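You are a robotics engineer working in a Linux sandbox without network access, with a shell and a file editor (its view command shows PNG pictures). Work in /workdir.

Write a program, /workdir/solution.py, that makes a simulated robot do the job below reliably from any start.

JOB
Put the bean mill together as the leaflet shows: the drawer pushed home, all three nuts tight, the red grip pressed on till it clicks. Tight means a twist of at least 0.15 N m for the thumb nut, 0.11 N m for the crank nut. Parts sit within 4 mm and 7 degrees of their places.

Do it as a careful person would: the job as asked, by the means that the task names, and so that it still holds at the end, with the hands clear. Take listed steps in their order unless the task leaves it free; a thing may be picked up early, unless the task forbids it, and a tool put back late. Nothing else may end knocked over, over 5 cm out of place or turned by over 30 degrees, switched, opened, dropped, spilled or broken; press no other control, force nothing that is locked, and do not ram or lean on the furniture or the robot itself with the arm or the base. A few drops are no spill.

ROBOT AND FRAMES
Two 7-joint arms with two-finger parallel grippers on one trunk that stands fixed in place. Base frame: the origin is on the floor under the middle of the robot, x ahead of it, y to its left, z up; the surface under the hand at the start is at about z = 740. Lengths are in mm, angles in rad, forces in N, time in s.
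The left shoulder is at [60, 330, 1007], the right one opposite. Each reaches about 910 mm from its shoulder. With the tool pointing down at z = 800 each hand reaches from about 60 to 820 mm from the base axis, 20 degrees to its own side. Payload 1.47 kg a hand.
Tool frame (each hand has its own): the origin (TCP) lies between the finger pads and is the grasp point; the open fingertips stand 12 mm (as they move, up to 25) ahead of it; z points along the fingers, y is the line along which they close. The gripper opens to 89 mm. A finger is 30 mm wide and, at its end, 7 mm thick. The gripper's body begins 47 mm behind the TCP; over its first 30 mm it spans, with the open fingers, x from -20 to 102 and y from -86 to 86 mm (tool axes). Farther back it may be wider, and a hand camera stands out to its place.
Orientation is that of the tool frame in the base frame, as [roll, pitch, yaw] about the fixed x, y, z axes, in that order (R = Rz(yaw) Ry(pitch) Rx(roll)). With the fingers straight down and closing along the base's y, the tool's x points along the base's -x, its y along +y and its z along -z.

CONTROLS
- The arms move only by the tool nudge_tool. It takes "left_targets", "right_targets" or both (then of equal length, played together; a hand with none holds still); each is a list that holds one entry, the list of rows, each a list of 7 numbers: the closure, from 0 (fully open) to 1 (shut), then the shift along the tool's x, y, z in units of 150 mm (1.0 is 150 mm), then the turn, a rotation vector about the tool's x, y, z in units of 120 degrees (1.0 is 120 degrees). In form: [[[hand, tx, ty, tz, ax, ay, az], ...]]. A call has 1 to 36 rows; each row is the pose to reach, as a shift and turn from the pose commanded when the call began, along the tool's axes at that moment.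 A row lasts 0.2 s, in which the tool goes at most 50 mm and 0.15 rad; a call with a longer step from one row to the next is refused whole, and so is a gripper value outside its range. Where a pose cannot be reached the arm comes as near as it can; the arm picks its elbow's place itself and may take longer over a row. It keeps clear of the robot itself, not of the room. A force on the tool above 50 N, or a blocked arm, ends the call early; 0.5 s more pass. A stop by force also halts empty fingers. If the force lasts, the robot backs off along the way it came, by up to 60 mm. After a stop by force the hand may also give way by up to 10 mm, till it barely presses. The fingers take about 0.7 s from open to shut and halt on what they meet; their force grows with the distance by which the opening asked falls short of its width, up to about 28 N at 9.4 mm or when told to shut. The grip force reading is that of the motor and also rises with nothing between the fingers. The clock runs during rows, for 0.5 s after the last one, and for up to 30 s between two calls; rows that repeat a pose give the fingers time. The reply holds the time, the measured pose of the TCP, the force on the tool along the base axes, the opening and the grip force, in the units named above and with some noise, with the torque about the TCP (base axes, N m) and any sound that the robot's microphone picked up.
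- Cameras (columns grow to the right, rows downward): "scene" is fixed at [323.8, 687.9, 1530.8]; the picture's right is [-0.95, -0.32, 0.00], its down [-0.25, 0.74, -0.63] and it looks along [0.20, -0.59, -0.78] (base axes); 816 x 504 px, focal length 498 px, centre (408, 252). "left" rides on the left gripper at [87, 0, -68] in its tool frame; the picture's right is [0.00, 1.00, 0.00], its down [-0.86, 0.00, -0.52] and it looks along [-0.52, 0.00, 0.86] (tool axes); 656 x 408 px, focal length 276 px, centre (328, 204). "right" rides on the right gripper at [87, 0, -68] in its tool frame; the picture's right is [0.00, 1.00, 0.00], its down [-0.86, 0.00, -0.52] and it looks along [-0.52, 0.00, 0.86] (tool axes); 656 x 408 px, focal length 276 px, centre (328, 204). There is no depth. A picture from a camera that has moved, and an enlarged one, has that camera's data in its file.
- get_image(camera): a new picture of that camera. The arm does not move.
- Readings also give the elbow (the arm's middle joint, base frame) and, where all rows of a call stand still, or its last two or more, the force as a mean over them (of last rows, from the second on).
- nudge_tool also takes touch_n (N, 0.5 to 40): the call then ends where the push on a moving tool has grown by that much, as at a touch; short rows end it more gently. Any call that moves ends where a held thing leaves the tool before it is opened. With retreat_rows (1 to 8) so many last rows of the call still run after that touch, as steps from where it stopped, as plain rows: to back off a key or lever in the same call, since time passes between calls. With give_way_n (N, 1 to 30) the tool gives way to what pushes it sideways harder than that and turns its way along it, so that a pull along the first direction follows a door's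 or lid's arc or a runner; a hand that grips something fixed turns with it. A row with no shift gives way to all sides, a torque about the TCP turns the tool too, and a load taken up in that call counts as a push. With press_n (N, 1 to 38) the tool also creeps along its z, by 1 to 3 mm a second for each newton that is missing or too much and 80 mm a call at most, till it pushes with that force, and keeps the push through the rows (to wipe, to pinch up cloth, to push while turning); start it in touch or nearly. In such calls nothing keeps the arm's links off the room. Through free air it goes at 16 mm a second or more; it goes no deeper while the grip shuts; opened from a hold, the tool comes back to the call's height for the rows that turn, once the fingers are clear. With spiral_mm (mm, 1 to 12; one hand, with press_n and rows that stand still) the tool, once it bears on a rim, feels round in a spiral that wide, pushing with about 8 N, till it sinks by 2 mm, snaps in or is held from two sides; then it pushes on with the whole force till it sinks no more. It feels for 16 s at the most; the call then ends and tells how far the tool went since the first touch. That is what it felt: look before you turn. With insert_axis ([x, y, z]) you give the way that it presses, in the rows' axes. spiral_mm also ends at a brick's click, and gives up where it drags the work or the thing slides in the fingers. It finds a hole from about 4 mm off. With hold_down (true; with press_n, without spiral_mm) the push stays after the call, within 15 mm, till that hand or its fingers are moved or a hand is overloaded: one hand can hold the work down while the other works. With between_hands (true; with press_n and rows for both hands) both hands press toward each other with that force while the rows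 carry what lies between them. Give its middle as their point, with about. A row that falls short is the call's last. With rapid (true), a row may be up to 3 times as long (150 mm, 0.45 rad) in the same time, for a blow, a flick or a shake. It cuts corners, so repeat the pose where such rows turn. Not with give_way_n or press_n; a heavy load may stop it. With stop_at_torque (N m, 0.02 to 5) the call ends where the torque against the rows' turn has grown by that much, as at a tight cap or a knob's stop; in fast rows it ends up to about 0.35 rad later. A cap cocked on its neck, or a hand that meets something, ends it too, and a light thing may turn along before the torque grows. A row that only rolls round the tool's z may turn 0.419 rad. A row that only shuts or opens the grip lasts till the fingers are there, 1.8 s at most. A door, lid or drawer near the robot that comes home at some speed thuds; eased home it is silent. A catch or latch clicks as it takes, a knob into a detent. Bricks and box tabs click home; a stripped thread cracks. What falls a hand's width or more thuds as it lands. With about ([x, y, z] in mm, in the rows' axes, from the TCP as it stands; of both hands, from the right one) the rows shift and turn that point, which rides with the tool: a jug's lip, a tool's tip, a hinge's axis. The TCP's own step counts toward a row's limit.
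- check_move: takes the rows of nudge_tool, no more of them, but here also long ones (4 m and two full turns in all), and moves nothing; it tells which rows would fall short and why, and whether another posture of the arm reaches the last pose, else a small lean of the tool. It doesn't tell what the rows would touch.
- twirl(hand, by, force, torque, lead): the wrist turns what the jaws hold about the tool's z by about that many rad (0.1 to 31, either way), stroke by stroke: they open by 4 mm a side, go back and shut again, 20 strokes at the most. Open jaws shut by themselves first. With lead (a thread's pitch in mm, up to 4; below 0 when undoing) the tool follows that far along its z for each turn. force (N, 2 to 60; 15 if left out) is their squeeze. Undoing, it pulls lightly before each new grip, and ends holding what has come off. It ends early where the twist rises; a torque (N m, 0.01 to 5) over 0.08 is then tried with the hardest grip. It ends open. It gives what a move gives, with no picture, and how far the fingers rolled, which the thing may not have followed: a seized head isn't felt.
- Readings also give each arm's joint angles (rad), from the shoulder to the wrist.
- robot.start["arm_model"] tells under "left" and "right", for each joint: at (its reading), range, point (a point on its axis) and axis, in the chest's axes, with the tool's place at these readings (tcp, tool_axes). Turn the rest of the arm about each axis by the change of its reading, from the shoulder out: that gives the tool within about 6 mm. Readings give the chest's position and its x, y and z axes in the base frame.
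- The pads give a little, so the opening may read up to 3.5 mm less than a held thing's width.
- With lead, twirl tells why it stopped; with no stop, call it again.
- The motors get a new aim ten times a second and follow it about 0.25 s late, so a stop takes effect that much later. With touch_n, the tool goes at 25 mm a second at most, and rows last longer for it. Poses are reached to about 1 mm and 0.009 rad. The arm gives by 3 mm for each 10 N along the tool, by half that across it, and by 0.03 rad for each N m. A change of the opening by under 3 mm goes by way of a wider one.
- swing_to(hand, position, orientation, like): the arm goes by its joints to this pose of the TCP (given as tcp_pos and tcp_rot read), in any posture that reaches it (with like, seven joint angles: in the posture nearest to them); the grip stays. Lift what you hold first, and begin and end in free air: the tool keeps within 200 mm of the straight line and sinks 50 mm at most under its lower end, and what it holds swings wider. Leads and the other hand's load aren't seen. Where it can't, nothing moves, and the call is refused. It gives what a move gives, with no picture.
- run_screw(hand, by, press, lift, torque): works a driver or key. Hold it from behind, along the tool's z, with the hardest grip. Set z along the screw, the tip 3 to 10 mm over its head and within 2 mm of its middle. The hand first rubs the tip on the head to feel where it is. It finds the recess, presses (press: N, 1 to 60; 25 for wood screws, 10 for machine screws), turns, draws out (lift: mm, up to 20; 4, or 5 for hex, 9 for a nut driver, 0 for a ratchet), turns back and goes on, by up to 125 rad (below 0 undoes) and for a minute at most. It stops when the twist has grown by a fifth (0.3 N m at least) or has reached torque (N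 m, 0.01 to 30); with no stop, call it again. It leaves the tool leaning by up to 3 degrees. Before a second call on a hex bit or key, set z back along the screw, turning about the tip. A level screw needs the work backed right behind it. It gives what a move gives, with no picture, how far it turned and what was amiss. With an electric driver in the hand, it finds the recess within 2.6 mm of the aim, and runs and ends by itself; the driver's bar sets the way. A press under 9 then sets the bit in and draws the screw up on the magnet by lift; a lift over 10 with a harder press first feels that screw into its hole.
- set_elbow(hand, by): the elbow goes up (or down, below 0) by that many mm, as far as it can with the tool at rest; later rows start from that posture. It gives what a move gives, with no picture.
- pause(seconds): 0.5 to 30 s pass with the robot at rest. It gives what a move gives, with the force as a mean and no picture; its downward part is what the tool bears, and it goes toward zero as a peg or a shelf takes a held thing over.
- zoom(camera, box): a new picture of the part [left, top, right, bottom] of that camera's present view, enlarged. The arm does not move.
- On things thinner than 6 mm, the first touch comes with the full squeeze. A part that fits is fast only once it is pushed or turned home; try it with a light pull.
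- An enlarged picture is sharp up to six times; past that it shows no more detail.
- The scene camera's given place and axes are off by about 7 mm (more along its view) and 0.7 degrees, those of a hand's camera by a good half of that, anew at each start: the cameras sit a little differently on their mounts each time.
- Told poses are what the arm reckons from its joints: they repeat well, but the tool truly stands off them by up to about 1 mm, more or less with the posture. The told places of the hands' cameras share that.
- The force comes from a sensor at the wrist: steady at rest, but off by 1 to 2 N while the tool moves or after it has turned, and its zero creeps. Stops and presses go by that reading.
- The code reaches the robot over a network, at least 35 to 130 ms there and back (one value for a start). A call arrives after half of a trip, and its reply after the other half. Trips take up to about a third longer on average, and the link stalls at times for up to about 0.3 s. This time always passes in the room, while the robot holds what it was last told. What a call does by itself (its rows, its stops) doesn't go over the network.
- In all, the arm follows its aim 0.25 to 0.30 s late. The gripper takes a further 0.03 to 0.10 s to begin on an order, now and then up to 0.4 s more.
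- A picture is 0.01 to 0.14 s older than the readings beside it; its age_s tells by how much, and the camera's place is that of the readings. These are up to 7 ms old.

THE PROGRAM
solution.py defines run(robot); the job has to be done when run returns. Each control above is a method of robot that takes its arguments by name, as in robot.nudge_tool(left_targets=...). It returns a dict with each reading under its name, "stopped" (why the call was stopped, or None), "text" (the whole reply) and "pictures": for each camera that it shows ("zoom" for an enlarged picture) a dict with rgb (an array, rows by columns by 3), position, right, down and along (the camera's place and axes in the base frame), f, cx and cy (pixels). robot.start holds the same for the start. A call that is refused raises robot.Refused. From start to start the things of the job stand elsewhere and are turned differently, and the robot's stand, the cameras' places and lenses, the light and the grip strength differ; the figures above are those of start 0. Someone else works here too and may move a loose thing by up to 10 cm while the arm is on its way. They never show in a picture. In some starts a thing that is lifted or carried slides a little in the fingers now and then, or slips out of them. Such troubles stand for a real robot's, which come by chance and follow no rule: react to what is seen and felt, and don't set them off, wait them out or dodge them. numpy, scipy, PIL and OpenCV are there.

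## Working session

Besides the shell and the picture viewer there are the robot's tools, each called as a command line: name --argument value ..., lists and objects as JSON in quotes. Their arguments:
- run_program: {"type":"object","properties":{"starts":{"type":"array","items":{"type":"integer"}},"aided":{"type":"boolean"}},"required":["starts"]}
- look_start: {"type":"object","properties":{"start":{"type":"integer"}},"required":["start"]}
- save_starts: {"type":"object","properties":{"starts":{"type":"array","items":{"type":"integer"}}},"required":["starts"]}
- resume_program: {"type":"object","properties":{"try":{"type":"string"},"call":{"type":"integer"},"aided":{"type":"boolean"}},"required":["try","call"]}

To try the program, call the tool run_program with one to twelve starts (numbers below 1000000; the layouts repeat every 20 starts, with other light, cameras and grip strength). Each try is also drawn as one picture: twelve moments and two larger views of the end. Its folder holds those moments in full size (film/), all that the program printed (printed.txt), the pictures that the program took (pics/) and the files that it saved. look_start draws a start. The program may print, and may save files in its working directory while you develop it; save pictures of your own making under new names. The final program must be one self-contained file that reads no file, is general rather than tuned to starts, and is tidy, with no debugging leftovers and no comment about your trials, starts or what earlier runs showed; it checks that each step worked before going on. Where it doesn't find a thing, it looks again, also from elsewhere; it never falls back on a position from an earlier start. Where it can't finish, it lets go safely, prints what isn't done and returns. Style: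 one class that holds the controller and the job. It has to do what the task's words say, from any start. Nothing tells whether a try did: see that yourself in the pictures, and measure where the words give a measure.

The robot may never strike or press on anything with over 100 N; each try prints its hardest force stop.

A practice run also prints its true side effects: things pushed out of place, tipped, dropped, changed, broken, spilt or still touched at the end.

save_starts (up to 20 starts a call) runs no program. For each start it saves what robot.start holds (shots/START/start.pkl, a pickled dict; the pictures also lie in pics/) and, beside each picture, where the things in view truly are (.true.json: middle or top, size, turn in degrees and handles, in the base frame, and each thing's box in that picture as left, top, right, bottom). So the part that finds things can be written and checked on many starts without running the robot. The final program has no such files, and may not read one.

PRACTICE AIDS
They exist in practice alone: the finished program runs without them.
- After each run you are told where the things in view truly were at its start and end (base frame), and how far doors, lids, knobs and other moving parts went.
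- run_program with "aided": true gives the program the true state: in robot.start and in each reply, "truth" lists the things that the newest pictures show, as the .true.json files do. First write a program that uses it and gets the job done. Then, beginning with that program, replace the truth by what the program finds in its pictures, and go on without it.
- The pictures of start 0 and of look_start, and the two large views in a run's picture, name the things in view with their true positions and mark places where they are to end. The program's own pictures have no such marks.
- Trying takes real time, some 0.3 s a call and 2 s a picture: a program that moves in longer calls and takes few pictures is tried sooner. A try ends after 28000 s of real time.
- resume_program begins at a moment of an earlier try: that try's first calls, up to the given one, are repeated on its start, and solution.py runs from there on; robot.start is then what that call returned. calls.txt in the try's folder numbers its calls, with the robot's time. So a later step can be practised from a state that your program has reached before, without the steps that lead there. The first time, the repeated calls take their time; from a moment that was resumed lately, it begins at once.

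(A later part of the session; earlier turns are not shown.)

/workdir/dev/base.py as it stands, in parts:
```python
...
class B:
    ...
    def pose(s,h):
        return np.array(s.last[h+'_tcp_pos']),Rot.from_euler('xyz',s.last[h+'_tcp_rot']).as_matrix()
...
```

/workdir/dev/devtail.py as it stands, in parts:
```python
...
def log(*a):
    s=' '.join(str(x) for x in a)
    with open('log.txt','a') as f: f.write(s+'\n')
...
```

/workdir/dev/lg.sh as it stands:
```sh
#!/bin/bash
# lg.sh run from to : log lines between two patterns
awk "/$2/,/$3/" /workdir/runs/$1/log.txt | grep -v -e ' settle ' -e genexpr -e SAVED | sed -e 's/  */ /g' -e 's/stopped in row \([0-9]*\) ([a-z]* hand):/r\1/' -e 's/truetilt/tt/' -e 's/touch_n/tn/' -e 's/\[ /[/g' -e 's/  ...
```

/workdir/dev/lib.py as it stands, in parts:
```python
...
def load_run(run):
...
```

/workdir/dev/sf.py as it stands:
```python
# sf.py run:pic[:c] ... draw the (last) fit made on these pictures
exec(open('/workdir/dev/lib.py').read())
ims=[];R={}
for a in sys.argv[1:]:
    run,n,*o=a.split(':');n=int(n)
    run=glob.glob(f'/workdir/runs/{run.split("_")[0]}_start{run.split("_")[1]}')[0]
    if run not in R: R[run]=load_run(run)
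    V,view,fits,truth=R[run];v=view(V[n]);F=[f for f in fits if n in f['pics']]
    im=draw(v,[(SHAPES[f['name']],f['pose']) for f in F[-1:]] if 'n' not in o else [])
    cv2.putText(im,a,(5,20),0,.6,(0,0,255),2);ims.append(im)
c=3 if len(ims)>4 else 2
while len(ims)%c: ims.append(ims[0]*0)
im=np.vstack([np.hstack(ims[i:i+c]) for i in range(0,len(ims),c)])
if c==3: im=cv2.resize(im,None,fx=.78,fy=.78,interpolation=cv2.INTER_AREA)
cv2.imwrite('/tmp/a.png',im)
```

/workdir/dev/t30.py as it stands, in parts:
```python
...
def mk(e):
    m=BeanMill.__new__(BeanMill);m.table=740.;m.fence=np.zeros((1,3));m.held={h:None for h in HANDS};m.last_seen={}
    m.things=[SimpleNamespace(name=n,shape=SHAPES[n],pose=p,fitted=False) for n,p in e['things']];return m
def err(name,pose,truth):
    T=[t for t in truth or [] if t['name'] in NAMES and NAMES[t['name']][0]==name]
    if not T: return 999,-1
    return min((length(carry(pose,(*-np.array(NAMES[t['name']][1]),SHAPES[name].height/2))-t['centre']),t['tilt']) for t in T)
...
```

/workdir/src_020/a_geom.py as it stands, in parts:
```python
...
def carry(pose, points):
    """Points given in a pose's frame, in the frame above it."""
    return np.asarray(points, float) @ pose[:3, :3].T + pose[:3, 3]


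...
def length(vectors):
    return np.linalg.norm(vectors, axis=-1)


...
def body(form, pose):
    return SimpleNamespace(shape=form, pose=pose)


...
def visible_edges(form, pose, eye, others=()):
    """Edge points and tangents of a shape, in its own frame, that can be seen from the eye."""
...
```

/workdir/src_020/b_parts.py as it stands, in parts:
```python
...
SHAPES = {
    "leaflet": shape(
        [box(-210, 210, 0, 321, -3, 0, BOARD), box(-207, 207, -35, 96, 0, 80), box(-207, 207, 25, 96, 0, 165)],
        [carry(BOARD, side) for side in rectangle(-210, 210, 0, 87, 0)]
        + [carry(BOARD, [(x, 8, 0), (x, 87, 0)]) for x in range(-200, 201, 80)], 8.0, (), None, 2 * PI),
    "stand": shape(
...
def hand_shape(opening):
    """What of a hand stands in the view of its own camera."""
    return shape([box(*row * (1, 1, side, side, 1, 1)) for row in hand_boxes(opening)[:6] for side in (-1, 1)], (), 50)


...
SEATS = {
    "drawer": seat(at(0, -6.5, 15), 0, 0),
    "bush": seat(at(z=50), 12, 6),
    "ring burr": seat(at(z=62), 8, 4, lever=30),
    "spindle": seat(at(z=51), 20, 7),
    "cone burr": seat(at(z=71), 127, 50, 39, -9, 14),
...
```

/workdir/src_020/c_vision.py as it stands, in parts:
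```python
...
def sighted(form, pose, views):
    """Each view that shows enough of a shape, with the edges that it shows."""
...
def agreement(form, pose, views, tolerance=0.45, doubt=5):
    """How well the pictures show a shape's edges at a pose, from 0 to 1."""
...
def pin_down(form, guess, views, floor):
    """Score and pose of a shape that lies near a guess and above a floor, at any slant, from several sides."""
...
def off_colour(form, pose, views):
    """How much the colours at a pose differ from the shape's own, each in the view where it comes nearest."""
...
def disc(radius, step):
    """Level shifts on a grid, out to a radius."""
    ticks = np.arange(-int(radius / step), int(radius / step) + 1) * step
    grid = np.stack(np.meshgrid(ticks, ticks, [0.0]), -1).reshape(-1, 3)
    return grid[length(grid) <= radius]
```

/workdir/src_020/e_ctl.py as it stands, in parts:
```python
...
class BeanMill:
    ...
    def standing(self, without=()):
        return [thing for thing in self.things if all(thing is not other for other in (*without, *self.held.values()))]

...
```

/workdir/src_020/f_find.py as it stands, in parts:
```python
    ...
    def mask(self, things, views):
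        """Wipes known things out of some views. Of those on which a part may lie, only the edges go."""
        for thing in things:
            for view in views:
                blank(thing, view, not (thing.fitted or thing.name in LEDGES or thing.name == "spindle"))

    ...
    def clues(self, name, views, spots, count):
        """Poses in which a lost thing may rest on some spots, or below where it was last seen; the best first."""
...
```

```bash
cd /workdir; cat > dev/t32.py <<'E'
# collect all hypotheses of examine with their raw scores
import sys;A=sys.argv[1:];sys.argv[1:]=['x']
exec(open('/workdir/dev/t30.py').read())
OUT=[]
for a in A[1:]:
    V,view,fits,_=load_run(f'/workdir/runs/{a.split("_")[0]}_start{a.split("_")[1]}')
    for f in [f for f in fits if f['where']=='examine']:
        name=f['name'];form=SHAPES[name];n=f['pics'][0];m=mk(V[n]);truth=V[n]['truth'];guess=f['before']
        st=[t for t in m.things if t.name=='stand']
        for t in m.things: t.fitted=t.name in SEATS and t.pose[2,3]>750 and bool(st) and length((t.pose-st[0].pose)[:2,3])<90
        vs=[view(V[i]) for i in f['pics']]
        for v in vs: v.covers=[body(hand_shape(88.9),v.tool),*m.things,body(form,guess)]
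        middle, base = carry(guess, form.middle), carry(guess, form.cloud)[:, 2].min()
        m.mask(m.standing(), vs)
        G=m.clues(name, vs, disc(16, 1.7 * form.blur) + (*middle[:2], base), 1)
        G=[pose for pose in G if length(carry(pose, form.middle) - middle) < 50]
        H=[]
        for g in (guess,*G):
            s,p=pin_down(form,g,vs,740.)
            N=sum(len(e[0]) for _,e in sighted(form,p,vs))
            H.append(dict(s=s,p=p,g=g,a=agreement(form,p,vs,.6,1),a3=agreement(form,p,vs,.3,1),n=N,N=sum(len(visible_edges(form,p,v.camera[:3,3])[0]) for v in vs),c=off_colour(form,p,vs),low=carry(p,form.cloud)[:,2].min()-740,err=err(name,p,truth)))
        OUT.append((a,n,name,H));pickle.dump(OUT,open(A[0],'wb'))
E
cd dev; export OMP_NUM_THREADS=1
nohup python3 t32.py /tmp/h1.pkl 020_86 020_95 020_99 020_80 019_72 019_73 > /tmp/o1 2>&1 &
nohup python3 t32.py /tmp/h2.pkl 020_96 020_97 020_88 020_94 019_75 019_77 019_79 019_84 > /tmp/o2 2>&1 &
cd ..; for s in 80 86 96; do grep -B4 'ring burr slipped' runs/020_start$s/log.txt | grep -v -e ' fit ' | sed 's/  */ /g' | cut -c1-150; done
```

```text
 #116 t237 pick_up l [555.3 314.8 803.7] w45.9 F[-0.1 0. -0.3] touch_n=14 
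 forget ring burr
 #117 t238 travel l [555.1 315.2 803.8] w0.0 F[-0.1 0.3 0. ] J[-0.1 0.3 0.1 2.1 -0.1 0.7 0.6] e1268 stopped in row 1 (left hand): the held thing left 
!! Trouble: the ring burr slipped out of the fingers. 
--
 #136 t292 open_to l [563.6 299.7 772.7] w55.5 F[ 0.4 -0.4 0.2] 
 forget ring burr
 #138 t296 pick_up l [562.8 300.2 802.7] w0.0 F[-0.3 0. -0.2] touch_n=14 stopped in row 4 (left hand): the held thing left the tool 
!! Trouble: the ring burr slipped out of the fingers. 
 #48 t110 open_to l [467.3 103. 773.3] w56.1 F[-0.2 0.3 0.2] 
 forget ring burr
 #50 t113 pick_up l [468.6 103.3 804.2] w0.0 F[ 0. -0.1 0. ] touch_n=14 stopped in row 4 (left hand): the held thing left the tool 
!! Trouble: the ring burr slipped out of the fingers. 
--
 #166 t366 open_to l [430.6 122.1 773.2] w55.5 F[ 0. -0.4 0. ] 
 forget ring burr
 #168 t370 pick_up l [430.2 122. 803.2] w0.0 F[0.2 0.1 0. ] touch_n=14 stopped in row 4 (left hand): the held thing left the tool 
!! Trouble: the ring burr slipped out of the fingers. 
 #162 t345 pick_up l [621.9 365.2 803.8] w56.0 F[-0.3 0.4 -2.5] touch_n=14 
 forget ring burr
 #163 t348 travel l [591.5 260. 900.2] w0.0 F[0.2 0.2 1.4] J[-0.4 0.3 0.5 1.9 -0.2 1. -0.2] e1270 stopped in row 10 (left hand): the held thing left t
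!! Trouble: the ring burr slipped out of the fingers. 
--
 #184 t406 pick_up l [616.1 342.7 802.9] w55.7 F[-0.2 -0.4 -2.5] touch_n=14 
 forget ring burr
 #185 t409 travel l [591.4 251. 897.9] w0.0 F[-0.9 -0.4 1.8] J[-0.3 0.3 0.5 1.9 -0.2 1. -0.2] e1270 stopped in row 10 (left hand): the held thing left
!! Trouble: the ring burr slipped out of the fingers. 
```

```bash
cd /workdir; dev/lg.sh 020_start94 'STEP 5' 'does not go' 175 | grep -v -e ' travel ' -e hover -e close_on -e open_to | head -48
```

```text
=== STEP 5 stack bush real 773
 plan bush 4.2s right cost 3.6 tilt 0.00 goal [400.2 22.4 790.] yaw -48.8 lean 0.0
 fit bush in measure_part pics [34] ok 0.66 moved [-0.4 5.2 0.] [0. 0. 0.] -> [492.4 -94.1 740.] yaw 0.0 lean 0.0 ERR [-1.6 2.9 0.5] yaw 0 tt 0
 fit bush in pick_up pics [35] ok 0.60 moved [0. -0.3 0.] [0. 0. 0.] -> [492.5 -94.4 740.] yaw 0.0 lean 0.0 ERR [-0.5 2.6 -0.5] yaw -0 tt 0
 #105 t252 pick_up r [492. -94. 809.] w21.7 F[0.3 0.2 -0.2] tn=14 
 fit stand in measure_stand pics [36] ok 0.57 moved [0.2 2.9 0.] [0. 0. -0.4] -> [400.3 25.4 740.] yaw -94.1 lean 0.0 ERR [-0.6 2.1 -0.] yaw -0 tt 0
 fit stand in aim pics [37, 38] ok 0.57 moved [0.4 -0.2 -0.1] [0. 0. -0.] -> [400.8 25.1 739.9] yaw -94.2 lean 0.0 ERR [-0.2 1.9 -0.1] yaw -0 tt 0
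 fit bush in aim pics [39] same 0.54 moved [-0.1 -0.4 0.2] [-0. 0. 0.] -> [400.8 25.2 824.4] yaw -49.0 lean 0.2 ERR [-0.2 2.1 -0.1] yaw 0 tt 0
 #116 t268 lower r [401.1 24.9 829.] w21.7 F[-0.2 0.1 -0.2] tn=4 r14 TOUCH 
 #118 t271 let_go r [400.6 25.1 865.7] w30.8 F[-0.1 -0.1 -0.2] 
 fit bush in check_seated pics [40] ok 0.65 moved [-0.2 -0. 1.3] [0. 0. -0.] -> [400.6 25.1 791.3] yaw -49.2 lean 0.0 ERR [-0.4 2.1 1.8] yaw 0 tt 0
=== STEP 6 stack ring burr real 832
 plan ring burr 1.2s left cost 1.3 tilt 0.00 goal [400.8 25.1 801.9] yaw -94.2 lean 0.0
 fit ring burr in measure_part pics [41] ok 0.64 moved [0.5 1.6 0.] [0. 0. -0.7] -> [451.2 245.5 740.] yaw -87.3 lean 0.0 ERR [-0.8 -0.5 0.] yaw 1 tt 0
 fit ring burr in pick_up pics [42] ok 0.60 moved [-0.1 0.3 0.] [0. -0. -0.3] -> [451.2 245.9 740.] yaw -87.6 lean 0.0 ERR [0.2 -0.1 0.] yaw 0 tt 0
 #127 t289 pick_up l [451.2 245.3 803.3] w56.0 F[-0.1 0.1 -2.] tn=14 
 fit stand in measure_stand pics [43] ok 0.60 moved [-0.4 -2.2 0.] [0. 0. 0.3] -> [400.4 23. 739.9] yaw -93.9 lean 0.0 ERR [-0.6 -0.4 -0.1] yaw 0 tt 0
 fit stand in aim pics [44, 45] ok 0.63 moved [0.1 0. -0.2] [0. 0. 0.] -> [400.4 23. 739.7] yaw -93.9 lean 0.0 ERR [-0.5 -0.4 -0.3] yaw 0 tt 0
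 fit ring burr in aim pics [46] same 0.57 moved [-0.1 0. 0.] [-0. 0. -0.] -> [400.2 21.5 832.1] yaw -94.1 lean 0.1 ERR [0.2 -0.5 0.1] yaw -0 tt 0
 #137 t308 lower l [400.8 22.9 835.3] w56.0 F[0. 0. -2.4] tn=4 r11 TOUCH 
 #139 t310 let_go l [399.7 22.6 868.4] w64.4 F[0.5 -0.1 0.3] 
 fit ring burr in check_seated pics [47] ok 0.62 moved [0.3 -0.4 0.1] [0. 0. 0.2] -> [400.8 22.5 801.8] yaw -93.6 lean 0.0 ERR [-0.2 -0.5 -0.2] yaw 0 tt 0
=== STEP 7 stack spindle real 902
 plan spindle 0.3s right cost 0.7 tilt 0.00 goal [400.4 23. 790.7] yaw -93.9 lean 0.0
 fit spindle in measure_part pics [48] ok 0.46 moved [-0.1 -1.2 0.] [0. 0. 0.5] -> [503.3 -195.5 744.] yaw -106.7 lean 0.0 ERR [0.3 2.5 0.5] yaw 0 tt 0
 fit spindle in pick_up pics [49] ok 0.36 moved [-1.6 -1.1 0.] [-0. 0. 0.1] -> [501.8 -196.7 744.] yaw -106.6 lean 0.0 ERR [-1.2 0.3 0.5] yaw 0 tt 0
 #148 t330 pick_up r [503. -196. 887.5] w10.1 F[-0.4 -0.1 -0.9] tn=14 
 fit stand in measure_stand pics [50] ok 0.57 moved [0.5 2.1 0.] [0. 0. -0.3] -> [400.9 25.1 739.7] yaw -94.2 lean 0.0 ERR [-0. 1.8 -0.3] yaw -0 tt 0
 fit stand in aim pics [51, 52] ok 0.53 moved [-0.6 -0.4 0.3] [0. 0. -0.] -> [400.4 24.7 740.] yaw -94.2 lean 0.0 ERR [-0.6 1.4 -0.] yaw -0 tt 0
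 fit spindle in aim pics [53] SLID 0.32 moved [3.3 3.9 3.3] [1. -0.3 -0.1] -> [404.6 29.5 835.6] yaw -94.2 lean 1.1 ERR [2.1 3.1 3.1] yaw 1 tt 0
 #158 t355 lower r [399.2 24.2 924.8] w10.1 F[0. 0. -0.3] tn=4 r4 TOUCH 
 #159 t356 lower r [399. 23.8 929.5] w10.1 F[-0.3 -0.1 -0.9] 
 fit spindle in lower pics [54] same 0.28 moved [-0.1 0.3 -0.1] [0. 0. 0.] -> [400.1 24.9 818.7] yaw -94.2 lean 0.2 ERR [2.3 3. 3.2] yaw 1 tt 2
 #163 t375 lower r [399.5 23.1 925.] w10.1 F[0.2 0.1 0.5] tn=4 r6 TOUCH 
 #164 t376 lower r [399.6 22.6 929.7] w10.1 F[-0.1 -0.1 -0.6] 
 fit spindle in lower pics [55] same 0.26 moved [-0.2 0.3 -0.1] [0. -0. 0.] -> [401. 24.3 818.8] yaw -93.9 lean 0.1 ERR [1.9 3.2 3.3] yaw 1 tt 2
 #170 t397 lower r [400.9 23.6 924.8] w10.1 F[0.2 0.2 0.1] tn=4 r6 TOUCH 
 #171 t398 lower r [399.9 23.6 929.8] w10.1 F[0. 0.1 -0.8] 
 fit spindle in lower pics [56] same 0.25 moved [-0. 0. -0.] [-0. 0. 0.] -> [401.3 25.4 818.9] yaw -94.5 lean 0.1 ERR [2.2 3.3 2.4] yaw 1 tt 2
 #175 t416 lower r [398. 22.2 924.9] w10.1 F[0. -0.2 0.1] tn=4 r6 TOUCH 
 #176 t417 lower r [397.5 21.7 929.7] w10.1 F[0.1 0.1 -1.2] 
 fit spindle in lower pics [57] same 0.25 moved [0.2 0.1 -0.1] [-0. 0. 0.] -> [398.4 23. 818.7] yaw -93.9 lean 0.4 ERR [1.7 3.3 3.2] yaw 1 tt 2
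 #180 t435 lower r [400.4 22.7 924.6] w10.1 F[-0.2 0.3 0.4] tn=4 r5 TOUCH 
 #181 t436 lower r [400.1 22.3 929.8] w10.1 F[0.1 0.2 -1.3] 
 fit spindle in lower pics [58] same 0.27 moved [0.1 -0.3 0.1] [-0. 0. 0.] -> [401.7 23.9 818.9] yaw -94.5 lean 0.1 ERR [2.6 3.8 3.4] yaw 1 tt 2
 #186 t453 lower r [398. 24.3 924.9] w10.1 F[-0.2 -0.3 -0.2] tn=4 r6 TOUCH 
 #187 t454 lower r [397.8 24.2 929.9] w10.1 F[-0.4 -0.1 -1.1] 
 fit spindle in lower pics [59] same 0.24 moved [0.1 0.2 -0.1] [0. -0. -0.] -> [398.8 25.3 818.9] yaw -93.9 lean 0.4 ERR [2.2 3.6 3.4] yaw 1 tt 2
```

```bash
cd /workdir; dev/lg.sh 020_start94 '#187 ' 'STEP 8' 175 | grep -e 'fit spindle' -e '!!' | sed -e 's/moved.*->//' -e 's/fit spindle in//' | awk 'NR%3==0 || /aim|!!|SLID|check/' | cut -c1-130;  dev/lg.sh 020_start94 'STEP 13' 'STEP 14' 175 | grep -e 'fit thumb' -e '!!' -e TOUCH -e plan | sed -e 's/fit thumb nut in//' | head -24| cut -c1-150; cd dev; rm /tmp/a.png; python3 sf.py 020_94:49 020_94:53 020_94:54 020_94:53:n
```

```text
  lower pics [61] same 0.26  [398.7 23.5 818.6] yaw -94.5 lean 0.1 ERR [2.7 4.3 3.1] yaw 1 tt 2
!! Trouble: the spindle does not go down to its place. 
  aim pics [67] same 0.26  [400.1 25.7 832.9] yaw -94.5 lean 0.2 ERR [2.4 3.8 2.4] yaw 1 tt 3
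  lower pics [69] same 0.23  [401.4 26.2 818.9] yaw -93.9 lean 0.5 ERR [2. 3.7 2.4] yaw 1 tt 2
  lower pics [72] same 0.25  [401.9 25.4 818.6] yaw -94.5 lean 0.4 ERR [2.8 3.9 3.1] yaw 1 tt 2
  lower pics [75] same 0.26  [397.6 23.5 818.7] yaw -93.9 lean 0.3 ERR [2.9 4.4 3.2] yaw 1 tt 3
!! Trouble: the spindle does not go down to its place. 
  aim pics [81] SLID 0.31  [398.1 22.2 835.7] yaw -95.6 lean 3.5 ERR [2.5 4.1 5.] yaw -1 tt 3
  lower pics [83] same 0.29  [400.1 24.8 820.1] yaw -93.9 lean 0.2 ERR [2.2 3.9 3.6] yaw 0 tt 1
  lower pics [86] same 0.28  [401.4 24.3 819.8] yaw -94.4 lean 0.0 ERR [2.4 4.4 4.3] yaw -0 tt 2
  lower pics [89] same 0.26  [398.2 23.2 819.8] yaw -94.1 lean 0.3 ERR [2.8 4.3 3.3] yaw -0 tt 3
  lower pics [91] SLID 0.28  [392.2 17.9 818.9] yaw -95.8 lean 4.2 ERR [1. 3.7 3.2] yaw -1 tt 4
!! Trouble: the spindle does not go down to its place. 
  aim pics [95] same 0.31  [401.1 25.4 833.] yaw -94.1 lean 0.3 ERR [1.2 4. 3.5] yaw -1 tt 1
  check_seated pics [96] ok 0.43  [400.5 24.8 791.6] yaw -93.0 lean 0.0 ERR [0.5 2.8 1.1] yaw 0 tt 0
 plan thumb nut 0.3s right cost 3.4 tilt 0.40 goal [394.7 -41.7 896.3] yaw 160.7 lean 0.0
  measure_part pics [135] ok 0.40 moved [-2.8 -2.6 0.] [0. 0. 0.] -> [239.9 -322.1 740.] yaw 0.0 lean 0.0 ERR [-1.1 0.9 0.5] yaw 0 tt 0
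  pick_up pics [136] ok 0.44 moved [-1.3 0.9 0.] [-0. -0. 0.] -> [238.6 -321.2 740.] yaw 0.0 lean 0.0 ERR [-1.4 0.8 -0.5] yaw 0 tt 0
  aim pics [140] SLID 0.44 moved [-2.4 0.6 -2.8] [-0.1 0.4 -0.5] -> [394.1 -42.2 925.2] yaw 160.5 lean 0.6 ERR [-0.8 -0.2 -2.3] yaw -0 tt 0
 #501 t1239 lower r [393.5 -42.7 937.4] w25.5 F[0.2 0. -0.1] tn=4 r8 TOUCH 
  lower pics [141] same 0.46 moved [-0.1 0.2 -0.] [-0. 0. 0.] -> [395.1 -42. 908.2] yaw 161.0 lean 0.3 ERR [-0.9 -0. -2.3] yaw -0 tt 0
 #509 t1249 lower r [393.7 -44.4 936.5] w25.5 F[0. -0.2 -0.1] tn=4 r6 TOUCH 
  lower pics [142] same 0.46 moved [0.1 0.2 -0.] [-0. 0. 0.] -> [395.4 -43.1 907.9] yaw 161.0 lean 0.3 ERR [-1.6 0.9 -2.6] yaw -0 tt 0
 #517 t1258 lower r [394.9 -43.5 937.4] w25.5 F[-0.4 0. 0.9] tn=4 r7 TOUCH 
  lower pics [143] same 0.44 moved [-0.1 -0.3 0.] [-0. -0. 0.] -> [396.8 -42.6 908.2] yaw 161.0 lean 0.3 ERR [-1.2 0.4 -2.3] yaw 0 tt 0
 #523 t1265 lower r [392.3 -45.2 936.1] w25.5 F[0.5 -0.1 0.1] tn=4 r8 TOUCH 
  lower pics [144] same 0.45 moved [0. -0. -0.] [0. 0. 0.] -> [394. -43.9 907.2] yaw 160.5 lean 0.3 ERR [-1. 0.1 -3.3] yaw -0 tt 0
 #531 t1274 lower r [393.8 -44.7 936.4] w25.5 F[-0.8 -0.3 -0.1] tn=4 r6 TOUCH 
  lower pics [145] same 0.45 moved [-0.2 -0.1 0.] [0. 0. 0.] -> [395.8 -43.9 907.6] yaw 160.9 lean 0.3 ERR [-1.2 0.1 -2.9] yaw 0 tt 1
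 #535 t1280 lower r [393.4 -43.1 937.1] w25.5 F[0. 0. 0.2] tn=4 r8 TOUCH 
  lower pics [146] SLID 0.49 moved [-1. -0.7 -0.3] [-2.8 5.6 0.1] -> [393.5 -42.8 908.3] yaw 160.9 lean 6.4 ERR [-1.8 -0.4 -3.3] yaw -0 tt 2
 #543 t1289 lower r [391. -43.8 937.] w25.5 F[-0.3 -0.6 0.] tn=4 r7 TOUCH 
  lower pics [147] same 0.46 moved [-0.3 0. 0.] [0. 0. 0.] -> [394.8 -42.1 908.6] yaw 161.1 lean 0.2 ERR [-1.2 -0.1 -2.9] yaw 0 tt 4
 #550 t1298 lower r [393.9 -44.2 937.3] w25.5 F[0. -0.2 0.5] tn=4 r7 TOUCH 
  lower pics [148] same 0.45 moved [-0. -0.1 0.] [-0. -0. -0.] -> [397.6 -42.7 908.2] yaw 161.1 lean 0.3 ERR [-1.3 0.4 -3.3] yaw -0 tt 3
 #558 t1307 lower r [389.8 -46.5 934.5] w25.5 F[0.7 -0.2 -0.4] tn=4 r8 TOUCH 
  lower pics [149] same 0.45 moved [-0.1 0.2 0.] [-0. -0. -0.] -> [393.4 -43.8 906.8] yaw 161.0 lean 0.2 ERR [-1.6 0.2 -3.7] yaw 0 tt 3
 #564 t1314 lower r [396. -42.7 936.7] w25.5 F[0. -0.3 -0.5] tn=4 r8 TOUCH 
  lower pics [150] SLID 0.49 moved [0.1 -1. 1.9] [-4.9 2.9 -0.2] -> [399.7 -41.5 909.9] yaw 160.4 lean 5.7 ERR [-1. 0.1 -1.7] yaw 0 tt 2
```

View /tmp/a.png

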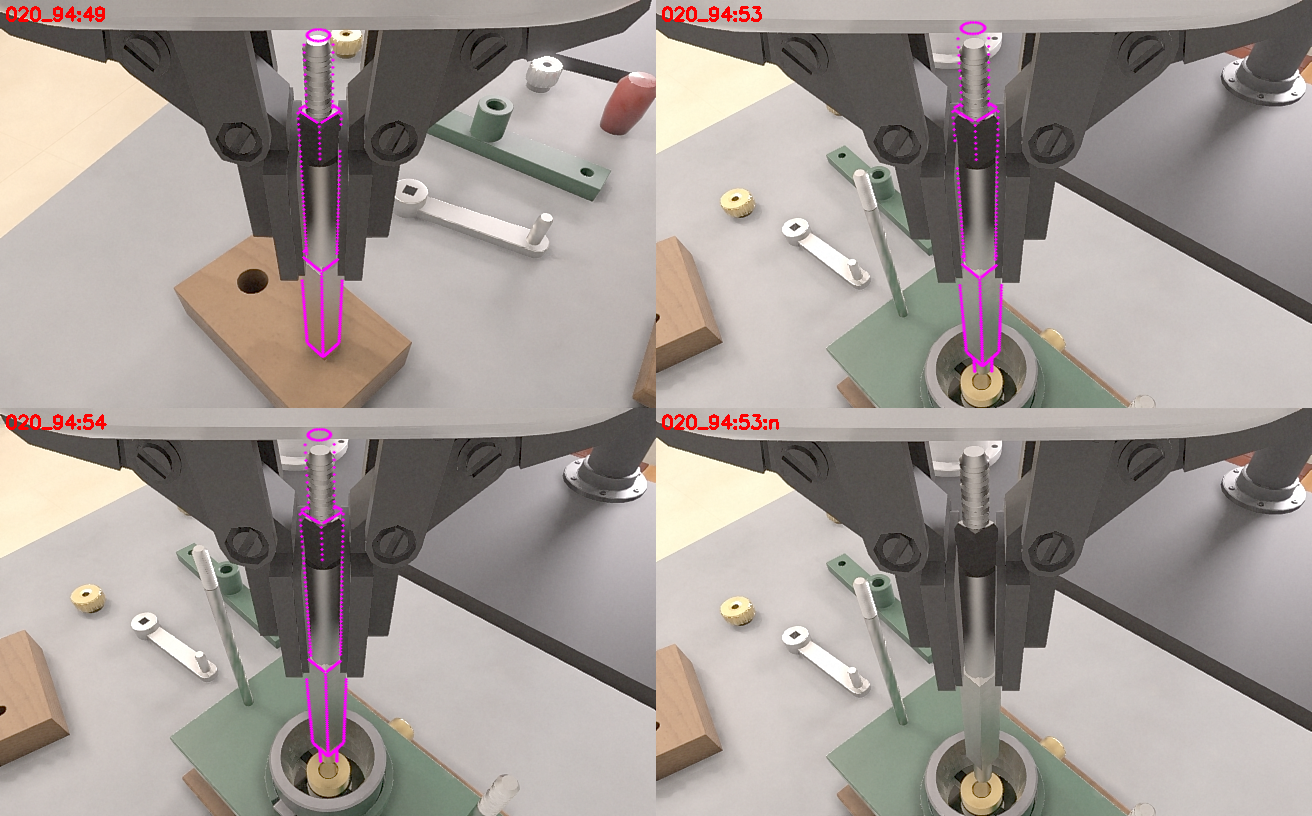

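```bash
cd /workdir; cat > dev/t33.py <<'E'
import re,glob,sys,numpy as np
np.set_printoptions(suppress=True,precision=1)
vec=lambda s:np.array(s.split(),float)
for f in sorted(glob.glob(f'/workdir/runs/{sys.argv[1]}/log.txt')):
    ref=None;out=[];prev=None
    for l in open(f):
        m=re.match(r' fit (.*) in (\w+) pics \[(.*?)\] (\w+) ([\d.]+) moved \[(.*?)\] \[(.*?)\] -> \[(.*?)\].*lean ([\d.]+) ERR \[(.*?)\].*truetilt (\d+)',l)
        if not m: continue
        n,w,pics,ok,s,mv,rot,p,lean,e,tt=m.groups()
        if n=='stand': ref=vec(e)*(1,1,0)
        if ok in('SLID','same') and w in('aim','put_in_drawer') and ref is not None:
            e=vec(e)-ref
            if ok=='SLID' or np.linalg.norm(e)>2.2: print(f.split('/')[-2][9:],n,pics,ok,s,'mv',vec(mv),f'{np.linalg.norm(vec(rot)):.0f}deg err',e,'lean',lean,tt)
E
python3 dev/t33.py '020*' | sed 's/  */ /g'; echo; for f in runs/020*/log.txt; do awk -v f=${f:14:2} '/=== STEP/{s=$5" "$6} /lower [lr].*TOUCH/{c[s]++} END{for(k in c) if(c[k]>1+(k=="thumb nut")) printf "%s %s:%d; ", f,k,c[k]}' $f; done | sed 's/ real//g'
```

```text
80 bush 38 SLID 0.55 mv [ 0.4 -0.3 -1.6] 0deg err [0.4 0.1 1. ] lean 0.3 0
80 auger 83 SLID 0.60 mv [ 0.2 -0.3 1. ] 3deg err [-0.1 -0.3 1. ] lean 1.6 1
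80 hopper 90 SLID 0.16 mv [-1. 2.4 1. ] 2deg err [ 0.6 0.8 -1.9] lean 2.2 4
80 grip 184 SLID 0.60 mv [ 1. 0.2 -0.1] 2deg err [-0.1 0.2 -0.2] lean 1.5 0
86 drawer 39 SLID 0.50 mv [-0.2 -1.1 -0.5] 1deg err [-0.5 0. 0.2] lean 1.6 2
86 ring burr 66 SLID 0.58 mv [-0.8 0.3 -1. ] 0deg err [0.7 1.4 0.3] lean 0.9 1
86 spindle 73 SLID 0.29 mv [1.2 1.9 0.6] 2deg err [ 0.4 -0.1 0.8] lean 1.6 1
86 hopper 94 SLID 0.68 mv [-7.1 6.9 -0.2] 6deg err [-0.6 1.3 -0.5] lean 5.8 6
88 drawer 38 SLID 0.45 mv [-0.4 -0.1 0.4] 1deg err [ 0.5 -0.2 -0.4] lean 0.3 1
88 hopper 82 SLID 0.55 mv [-7.2 -4.4 2.8] 7deg err [ 0.9 -1.2 -0.3] lean 6.4 7
88 bridge 89 same 0.45 mv [ 0.5 0.4 -0.3] 0deg err [0.8 2.9 0. ] lean 0.7 1
88 thumb nut 106 SLID 0.49 mv [ 1.5 0.1 -0.2] 0deg err [ 0.6 -1.3 -0.2] lean 1.0 1
88 grip 160 SLID 0.54 mv [-0.4 0.5 -0.5] 1deg err [ 0.7 -2.2 -1.4] lean 2.0 1
89 hopper 71 SLID 0.55 mv [-0.9 0.1 -0.7] 1deg err [-1.5 1.2 -1.6] lean 0.6 2
89 crank 114 SLID 0.63 mv [ 1.2 -0.7 -0. ] 1deg err [-0.9 0.6 -0.2] lean 0.7 0
89 crank nut 121 SLID 0.53 mv [ 2.1 0.3 -0.1] 1deg err [-0.6 -0.3 -0.5] lean 0.6 0
89 grip 146 SLID 0.60 mv [ 0.3 -0.2 0.7] 1deg err [0.3 1.9 0.3] lean 1.3 0
92 hopper 70 SLID 0.60 mv [-0.4 0. 2. ] 2deg err [ 1.2 -1.4 0.9] lean 1.9 1
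92 bridge 77 same 0.48 mv [-0.1 0.3 -0.2] 0deg err [ 0.7 -2.1 0.1] lean 0.4 0
92 grip 149 SLID 0.58 mv [0.7 0.7 0. ] 3deg err [ 0.1 -1.6 -0.1] lean 2.7 0
93 spindle 53 SLID 0.31 mv [-0.6 2.4 -1.2] 1deg err [ 0.4 0. -1.1] lean 0.7 0
93 hopper 74 SLID 0.50 mv [-0.8 0.7 0.9] 2deg err [-1.2 0. -1.9] lean 1.9 4
93 thumb nut 88 SLID 0.57 mv [-1.5 0.4 -0.4] 1deg err [ 0.8 -0.4 -0.5] lean 1.1 0
93 crank 114 SLID 0.62 mv [-2.5 -0.9 -1.8] 2deg err [-1.7 -0.2 -1. ] lean 1.9 0
93 grip 146 SLID 0.60 mv [0.5 1.4 0.6] 2deg err [1. 0.5 0.4] lean 1.6 0
94 drawer 29 SLID 0.33 mv [-1.1 0.8 0. ] 1deg err [ 1. -0.4 -0.5] lean 0.0 0
94 drawer 30 SLID 0.47 mv [1.1 0.1 0.6] 2deg err [ 0.9 0.6 -0.3] lean 2.0 0
94 spindle 53 SLID 0.32 mv [3.3 3.9 3.3] 1deg err [2.7 1.7 3.1] lean 1.1 0
94 spindle 67 same 0.26 mv [-0.1 0.1 -0. ] 0deg err [2.8 2. 2.4] lean 0.2 3
94 spindle 81 SLID 0.31 mv [-3.5 -2.9 2.2] 4deg err [3. 2.2 5. ] lean 3.5 3
94 spindle 95 same 0.31 mv [ 0.3 0. -0.1] 0deg err [1.7 1.7 3.5] lean 0.3 1
94 hopper 116 SLID 0.69 mv [-0. 0.6 1.1] 2deg err [1.4 0. 0.7] lean 1.8 1
94 thumb nut 140 SLID 0.44 mv [-2.4 0.6 -2.8] 1deg err [-0.3 -2. -2.3] lean 0.6 0
94 crank 185 SLID 0.60 mv [-0.9 1.1 -1.2] 1deg err [-0.1 -1.4 -1.1] lean 0.7 0
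94 grip 217 SLID 0.58 mv [ 0.1 -0.5 0.3] 1deg err [1.8 0.5 0.2] lean 1.3 0
95 cone burr 61 same 0.63 mv [-0.2 -0.1 0. ] 0deg err [ 1. -2.3 -0.5] lean 0.3 0
95 auger 68 SLID 0.59 mv [-0.3 0.3 -1.5] 1deg err [ 0.9 -1.6 -0.5] lean 1.3 0
96 drawer 37 SLID 0.52 mv [-0.7 0.1 0.8] 0deg err [-0.4 -0.3 0.3] lean 0.0 0
96 hopper 103 SLID 0.33 mv [ 0.2 -2.1 -5.3] 1deg err [-1.3 0.2 0.2] lean 1.5 2
96 crank 144 SLID 0.62 mv [ 1.5 0.1 -2.8] 4deg err [0.6 1.1 0.5] lean 4.1 2
96 grip 176 SLID 0.59 mv [ 0.6 -0.3 -0.2] 3deg err [-0.4 0. -0.6] lean 2.8 0
97 drawer 26 SLID 0.39 mv [0.3 0. 0.5] 1deg err [ 0.6 0.8 -0.3] lean 0.5 0
97 bush 35 SLID 0.57 mv [-2.2 -1.2 -3.5] 1deg err [ 0. -1.3 -1.7] lean 0.7 0
97 hopper 78 SLID 0.44 mv [-3. 0.2 3.6] 4deg err [-0.1 0.4 0.6] lean 4.5 4
97 crank 121 SLID 0.60 mv [-0.4 0.3 -0.2] 4deg err [ 0.5 -1.3 1.2] lean 4.2 0
97 crank 136 same 0.62 mv [ 0.1 -0.6 -0.2] 0deg err [-2.6 0.6 -0.2] lean 0.1 0
97 grip 168 SLID 0.57 mv [-0.4 1.1 -0.2] 2deg err [ 0.5 1.4 -0.7] lean 1.9 0
98 hopper 77 SLID 0.65 mv [-2.5 -0.6 2.3] 3deg err [ 0.2 -0.5 0.6] lean 3.2 3
98 grip 143 SLID 0.54 mv [ 0.6 1. -0.6] 2deg err [ 1.3 1.1 -1.4] lean 2.4 0
99 ring burr 43 SLID 0.55 mv [-0.8 0.3 -2.1] 6deg err [-0.8 0.8 -0.3] lean 0.9 1
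99 hopper 80 SLID 0.43 mv [-4.1 3.5 0.7] 6deg err [-1.2 -0.1 -1.4] lean 6.0 5
99 grip 277 SLID 0.59 mv [ 0.9 -0.8 -0.3] 1deg err [ 0.3 -0.6 -0.8] lean 1.5 0

86 bush:4; 88 bridge:3; 88 thumb nut:3; 92 bridge:2; 92 thumb nut:8; 93 2589:3; 94 spindle:31; 94 thumb nut:15; 95 spindle:2; 96 ring burr:2; 96 bush:2; 96 thumb nut:3; 97 ring burr:7; 97 bush:2; 97 bridge:4; 99 crank:2; 99 ring burr:3; 99 bush:2; 99 bridge:3; 99 thumb nut:3; 
```

```bash
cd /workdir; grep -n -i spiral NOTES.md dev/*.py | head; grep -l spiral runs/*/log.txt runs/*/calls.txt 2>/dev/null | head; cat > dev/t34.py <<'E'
import re,glob,sys,numpy as np,collections
vec=lambda s:np.array(s.split(),float)
Z={"bush":50,"ring burr":62,"spindle":51,"cone burr":71,"auger":99,"hopper":82,"bridge":140,"thumb nut":156,"crank":172.2,"crank nut":190,"grip":177}
C=collections.defaultdict(list);F=collections.defaultdict(list)
for f in sorted(glob.glob('/workdir/runs/0[12][08]*/log.txt')):
    z=None;last=None;tz=0
    for l in open(f):
        m=re.match(r'  #\d+ t\d+ (\w+) . \[(.*?)\] w\S+ F\[(.*?)\]',l)
        if m:
            tz=vec(m[2])[2]
            if m[1]=='lower' and 'touch_n' in l and last: z=(last[0],tz+last[1]-740-Z[last[0]],tz+last[2]-740-Z[last[0]],'TOUCH' in l)
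            elif m[1]=='lower' and z: C[z[0]].append(round(z[1],1));z=None
            elif z: F[z[0]].append(round(z[2],1));z=None
        m=re.match(r' fit (.*) in (aim|lower) .* -> \[(.*?)\].*ERR \[(.*?)\]',l)
        if m and m[1] in Z: last=(m[1],vec(m[3])[2]-vec(m[4])[2]-tz,vec(m[3])[2]-tz)
for k in Z: print(k,'true catches',*sorted(C[k]),'\n    final est',*sorted(F[k]))
E
python3 dev/t34.py
```

```text
bush true catches 8.8 9.0 9.3 9.4 9.7 10.0 11.6 
    final est -0.7 -0.3 -0.3 -0.2 -0.1 -0.1 -0.1 -0.1 0.0 0.0 0.1 0.1 0.1 0.2 0.2 0.3 0.4 0.4 0.5 0.9 1.1
ring burr true catches 1.8 4.0 4.0 4.2 4.8 4.9 5.0 5.1 5.3 5.4 5.5 5.5 5.7 5.7 6.2 6.5 7.3 7.3 7.5 7.6 7.7 7.7 7.7 7.7 7.8 7.8 7.8 7.9 7.9 7.9 8.0 8.0 8.0 8.0 8.0 8.1 8.1 8.1 8.1 8.1 8.1 8.1 8.1 8.1 8.1 8.2 8.2 8.2 8.2 8.2 8.3 8.3 8.3 8.3 8.3 8.4 8.4 8.4 8.4 8.4 8.4 8.4 8.4 8.5 8.5 8.5 8.6 8.6 8.6 8.7 8.7 
    final est -0.4 -0.2 -0.1 -0.1 0.0 0.0 0.0 0.1 0.1 0.1 0.2 0.2 0.2 0.3 0.3 0.3 0.5 0.6 2.6 3.5
spindle true catches 19.1 19.2 19.2 19.4 19.5 19.6 19.6 19.6 19.6 19.6 19.6 19.7 19.7 19.7 19.9 19.9 19.9 20.0 20.0 20.0 20.0 20.0 20.1 20.1 20.2 20.3 20.3 20.4 20.4 20.6 20.6 
    final est -1.0 -0.3 -0.1 -0.1 -0.1 0.0 0.0 0.0 0.0 0.1 0.1 0.2 0.2 0.3 0.3 0.4 0.6 0.7 0.9 3.1
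cone burr true catches 
    final est 37.8 37.8 38.0 38.1 38.1 38.2 38.3 38.3 38.4 38.4 38.6 38.8 38.9 39.0 39.0 39.2 39.2 39.3 39.5
auger true catches 
    final est 5.7 5.8 6.0 6.0 6.0 6.5 6.7 6.7 6.8 6.8 6.9 7.0 7.1 7.2 7.3 7.4 7.5 7.6 8.1
hopper true catches 2.2 2.5 5.7 6.0 6.5 6.9 7.7 7.8 8.1 8.1 8.3 8.3 8.6 8.6 8.6 9.0 9.1 10.2 31.5 32.0 32.7 32.8 32.8 33.1 33.2 33.3 38.6 
    final est -2.0 -0.8 -0.7 -0.1 0.0 0.0 0.4 0.4 0.5 0.7 1.1 1.3 1.5 2.0 2.4 2.7 3.5 3.8 4.3
bridge true catches 3.1 3.8 4.1 6.1 7.9 7.9 8.1 8.6 9.1 9.1 9.8 13.7 22.8 23.2 25.1 25.3 26.0 26.1 26.2 26.2 26.2 26.3 26.4 26.4 26.5 26.6 26.7 
    final est -0.2 -0.1 -0.1 -0.1 0.1 0.2 0.3 0.3 0.4 0.4 0.9 3.3 6.5 7.5 7.8 7.9 7.9 7.9 8.3 8.3 8.3
thumb nut true catches 8.0 8.1 8.4 8.6 8.7 8.7 8.8 9.1 9.1 9.2 9.3 9.4 9.7 9.9 10.0 10.0 10.0 10.3 10.3 10.3 10.3 10.4 10.6 10.8 
    final est -2.4 -0.7 -0.5 -0.4 -0.3 -0.3 -0.3 -0.3 -0.2 -0.1 -0.1 -0.1 0.0 0.0 0.0 0.1 0.1 0.1 0.1 0.1 0.2 0.2 0.2 0.2 0.3 0.3 0.3 0.4 0.5 1.0
crank true catches 19.1 
    final est -3.2 -2.8 -2.0 -1.0 -0.8 -0.8 -0.8 -0.8 -0.7 -0.7 -0.4 -0.3 -0.3 6.8
crank nut true catches 
    final est -0.6 -0.4 -0.1 -0.1 0.0 0.0 0.0 0.0 0.0 0.1 0.2 0.2 0.4 0.4
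grip true catches 17.6 18.3 
    final est -1.6 -1.1 -1.1 -1.1 -1.0 -1.0 -0.7 -0.5 -0.4 0.0 0.3 0.6 0.7
```

```bash
cd /workdir; dev/lg.sh 020_start97 'STEP 6' 'STEP 7' 175 | grep -e 'fit ring' -e '!!' -e TOUCH -e 'stand in aim' | sed -e 's/fit ring burr in//' | cut -c1-140;  dev/lg.sh 020_start80 'STEP 10' 'STEP 11' 175 | grep -e 'fit hop' -e '!!' -e TOUCH -e exam| cut -c1-170; dev/lg.sh 020_start93 'STEP 20' 'STEP 21' 175 | grep -e 'press_grip' -e '!!' -e TOUCH | cut -c1-140; grep -B1 -e 'STEP 5' -e 'STEP 11' runs/020_start95/log.txt
```

```text
  measure_part pics [38] ok 0.63 moved [-1.3 -0.9 0.] [0. 0. -22.7] -> [561.7 231.6 740.] yaw 30.5 lean 0.0 ERR [-0.3 -0.4 0.] yaw 1 tt 0
  measure_part pics [39] ok 0.65 moved [0.3 0.3 0.] [0. 0. 0.4] -> [562. 231.9 740.] yaw 30.9 lean 0.0 ERR [0. -0.1 0.] yaw 1 tt 0
  pick_up pics [40] ok 0.63 moved [-0.7 -0.2 0.] [0. 0. -0.3] -> [561.3 232.2 740.] yaw 30.6 lean 0.0 ERR [-0.7 0.2 -0.] yaw 1 tt 0
 fit stand in aim pics [42, 43] ok 0.60 moved [-0.1 0.2 0.4] [0. 0. 0.] -> [566. 18.2 739.9] yaw -14.8 lean 0.0 ERR [-0.6 0.5 -0.1] yaw 0 tt
  aim pics [44] same 0.56 moved [0.7 -0. -0.3] [0. -0. 0.] -> [567.5 17.9 832.3] yaw -14.9 lean 0.5 ERR [-0.6 0.9 0.3] yaw 0 tt 0
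 #117 t247 lower l [566.3 18. 839.5] w55.5 F[0. -0.2 -2.7] tn=4 r9 TOUCH 
  lower pics [45] SLID 0.57 moved [0.3 -0.3 -0.1] [-3. -3. -0.3] -> [566.6 18.1 812.] yaw -14.6 lean 4.3 ERR [-1.1 1.8 -0.1] yaw 0 tt 5
 #124 t260 lower l [568.1 15.9 841.2] w55.5 F[-0.3 0.4 -2.3] tn=4 r6 TOUCH 
  lower pics [46] same 0.58 moved [-0.1 -0.1 0.] [-0. -0. 0.] -> [566.3 18.2 813.] yaw -15.1 lean 0.3 ERR [-0.7 1.2 -0.] yaw -0 tt 1
 #128 t270 lower l [567.6 16.3 840.5] w55.5 F[0. 0.1 -2.4] tn=4 r8 TOUCH 
  lower pics [47] SLID 0.58 moved [1. -0.3 0.4] [-1.5 -1.4 -0.1] -> [566.9 16.9 813.] yaw -14.8 lean 2.3 ERR [-0.5 1.2 -0.1] yaw 0 tt 3
 #134 t281 lower l [567.6 16.1 840.2] w55.5 F[0.4 0.2 -2.5] tn=4 r7 TOUCH 
  lower pics [48] SLID 0.61 moved [-0. -0.2 -0.1] [-0.8 -1.2 -0.3] -> [566.2 17.6 813.5] yaw -15.1 lean 1.6 ERR [-0.1 1.8 0.5] yaw -0 tt 2
 #140 t293 lower l [568.9 15.9 840.6] w55.5 F[-0.1 0.2 -2.3] tn=4 r8 TOUCH 
  lower pics [49] same 0.59 moved [-0.1 0.1 0.1] [-0. 0. 0.] -> [566.2 17.9 812.9] yaw -14.6 lean 0.3 ERR [-0.7 1.9 -0.1] yaw -1 tt 1
 #146 t304 lower l [569.8 14.8 842.5] w55.5 F[0.2 0.2 -2.2] tn=4 r6 TOUCH 
  lower pics [50] same 0.58 moved [-0.1 -0.4 -0.2] [0. 0. -0.] -> [567.4 17.1 816.] yaw -15.1 lean 0.3 ERR [-0.6 1.1 -0.] yaw -0 tt 1
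 #151 t316 lower l [568.2 16.4 834.6] w55.5 F[-0.1 0.1 -2.2] tn=4 r13 TOUCH 
  check_seated pics [51] ok 0.65 moved [0.4 0.3 0.6] [0. 0. -0.2] -> [566.4 18.5 802.4] yaw -15.0 lean 0.0 ERR [-0.6 0.5 0.4] yaw -0 tt 0
 fit hopper in measure_part pics [85] ok 0.68 moved [-0.2 0.4 0.] [0. 0. 0.1] -> [691.9 398.2 740.] yaw 175.8 lean 0.0 ERR [-0.1 0.2 0.] yaw 0 tt 0
 fit hopper in pick_up pics [86] ok 0.35 moved [-1.8 -2.1 0.] [0. 0. -0.1] -> [690.3 396.5 740.] yaw 175.8 lean 0.0 ERR [0.3 -1.5 -2.] yaw -0 tt 4
 fit hopper in aim pics [90] SLID 0.16 moved [-1. 2.4 1.] [0.1 2.3 0.4] -> [566. 101.3 960.1] yaw 138.5 lean 2.2 ERR [0.1 1.3 -1.9] yaw 0 tt 4
 #252 t557 lower l [600.8 127.7 894.2] w5.6 F[0.5 0.4 0.3] tn=4 r19 TOUCH 
 fit hopper in check_seated pics [91] FAILED 0.16 moved [0. 0. 0.] [0. 0. 0.] -> [566.5 99.1 821.6] yaw 138.1 lean 0.0 ERR [0.5 1.1 -0.4] yaw 0 tt 0
!! Trouble: the hopper does not sit in its place. 
 examine hopper pics..97 guess [565.5 97.1 821.6] yaw 138.1 lean 0.0 -> 0.40 [565.5 97.3 822.3] yaw 175.6 lean 0.2 ERR [-0.4 -0.6 0.3] yaw -0 tt 0
 #422 t1316 lower r [540.9 -81.5 972.4] w24.8 F[0.2 -0.2 0.5] tn=4 r6 TOUCH 
 #429 t1324 lower r [540.4 -81. 971.9] w24.8 F[0.1 0.2 0.7] tn=4 r7 TOUCH 
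 #435 t1334 lower r [542.7 -79.9 953.8] w24.8 F[0.3 0.4 1.2] tn=4 r17 TOUCH heard: snap
 #436 t1337 press_grip r [542.7 -80.1 953.5] w24.8 F[0.2 -0.3 6.1] press_n=6 
SAVED 84
=== STEP 5 stack bush real 715
--
SAVED 210
=== STEP 11 stack bridge real 1248
```

```bash
cd /workdir/dev; rm /tmp/a.png; python3 sf.py 020_80:86 020_80:90 020_80:91 020_96:103; ls -la /tmp/h?.pkl; cat /tmp/o1 /tmp/o2; pgrep -f t32.py
```

```text
-rw-r--r-- 1 agent agent 3699 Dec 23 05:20 /tmp/h1.pkl
-rw-r--r-- 1 agent agent 5010 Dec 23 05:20 /tmp/h2.pkl
7122
7123
```

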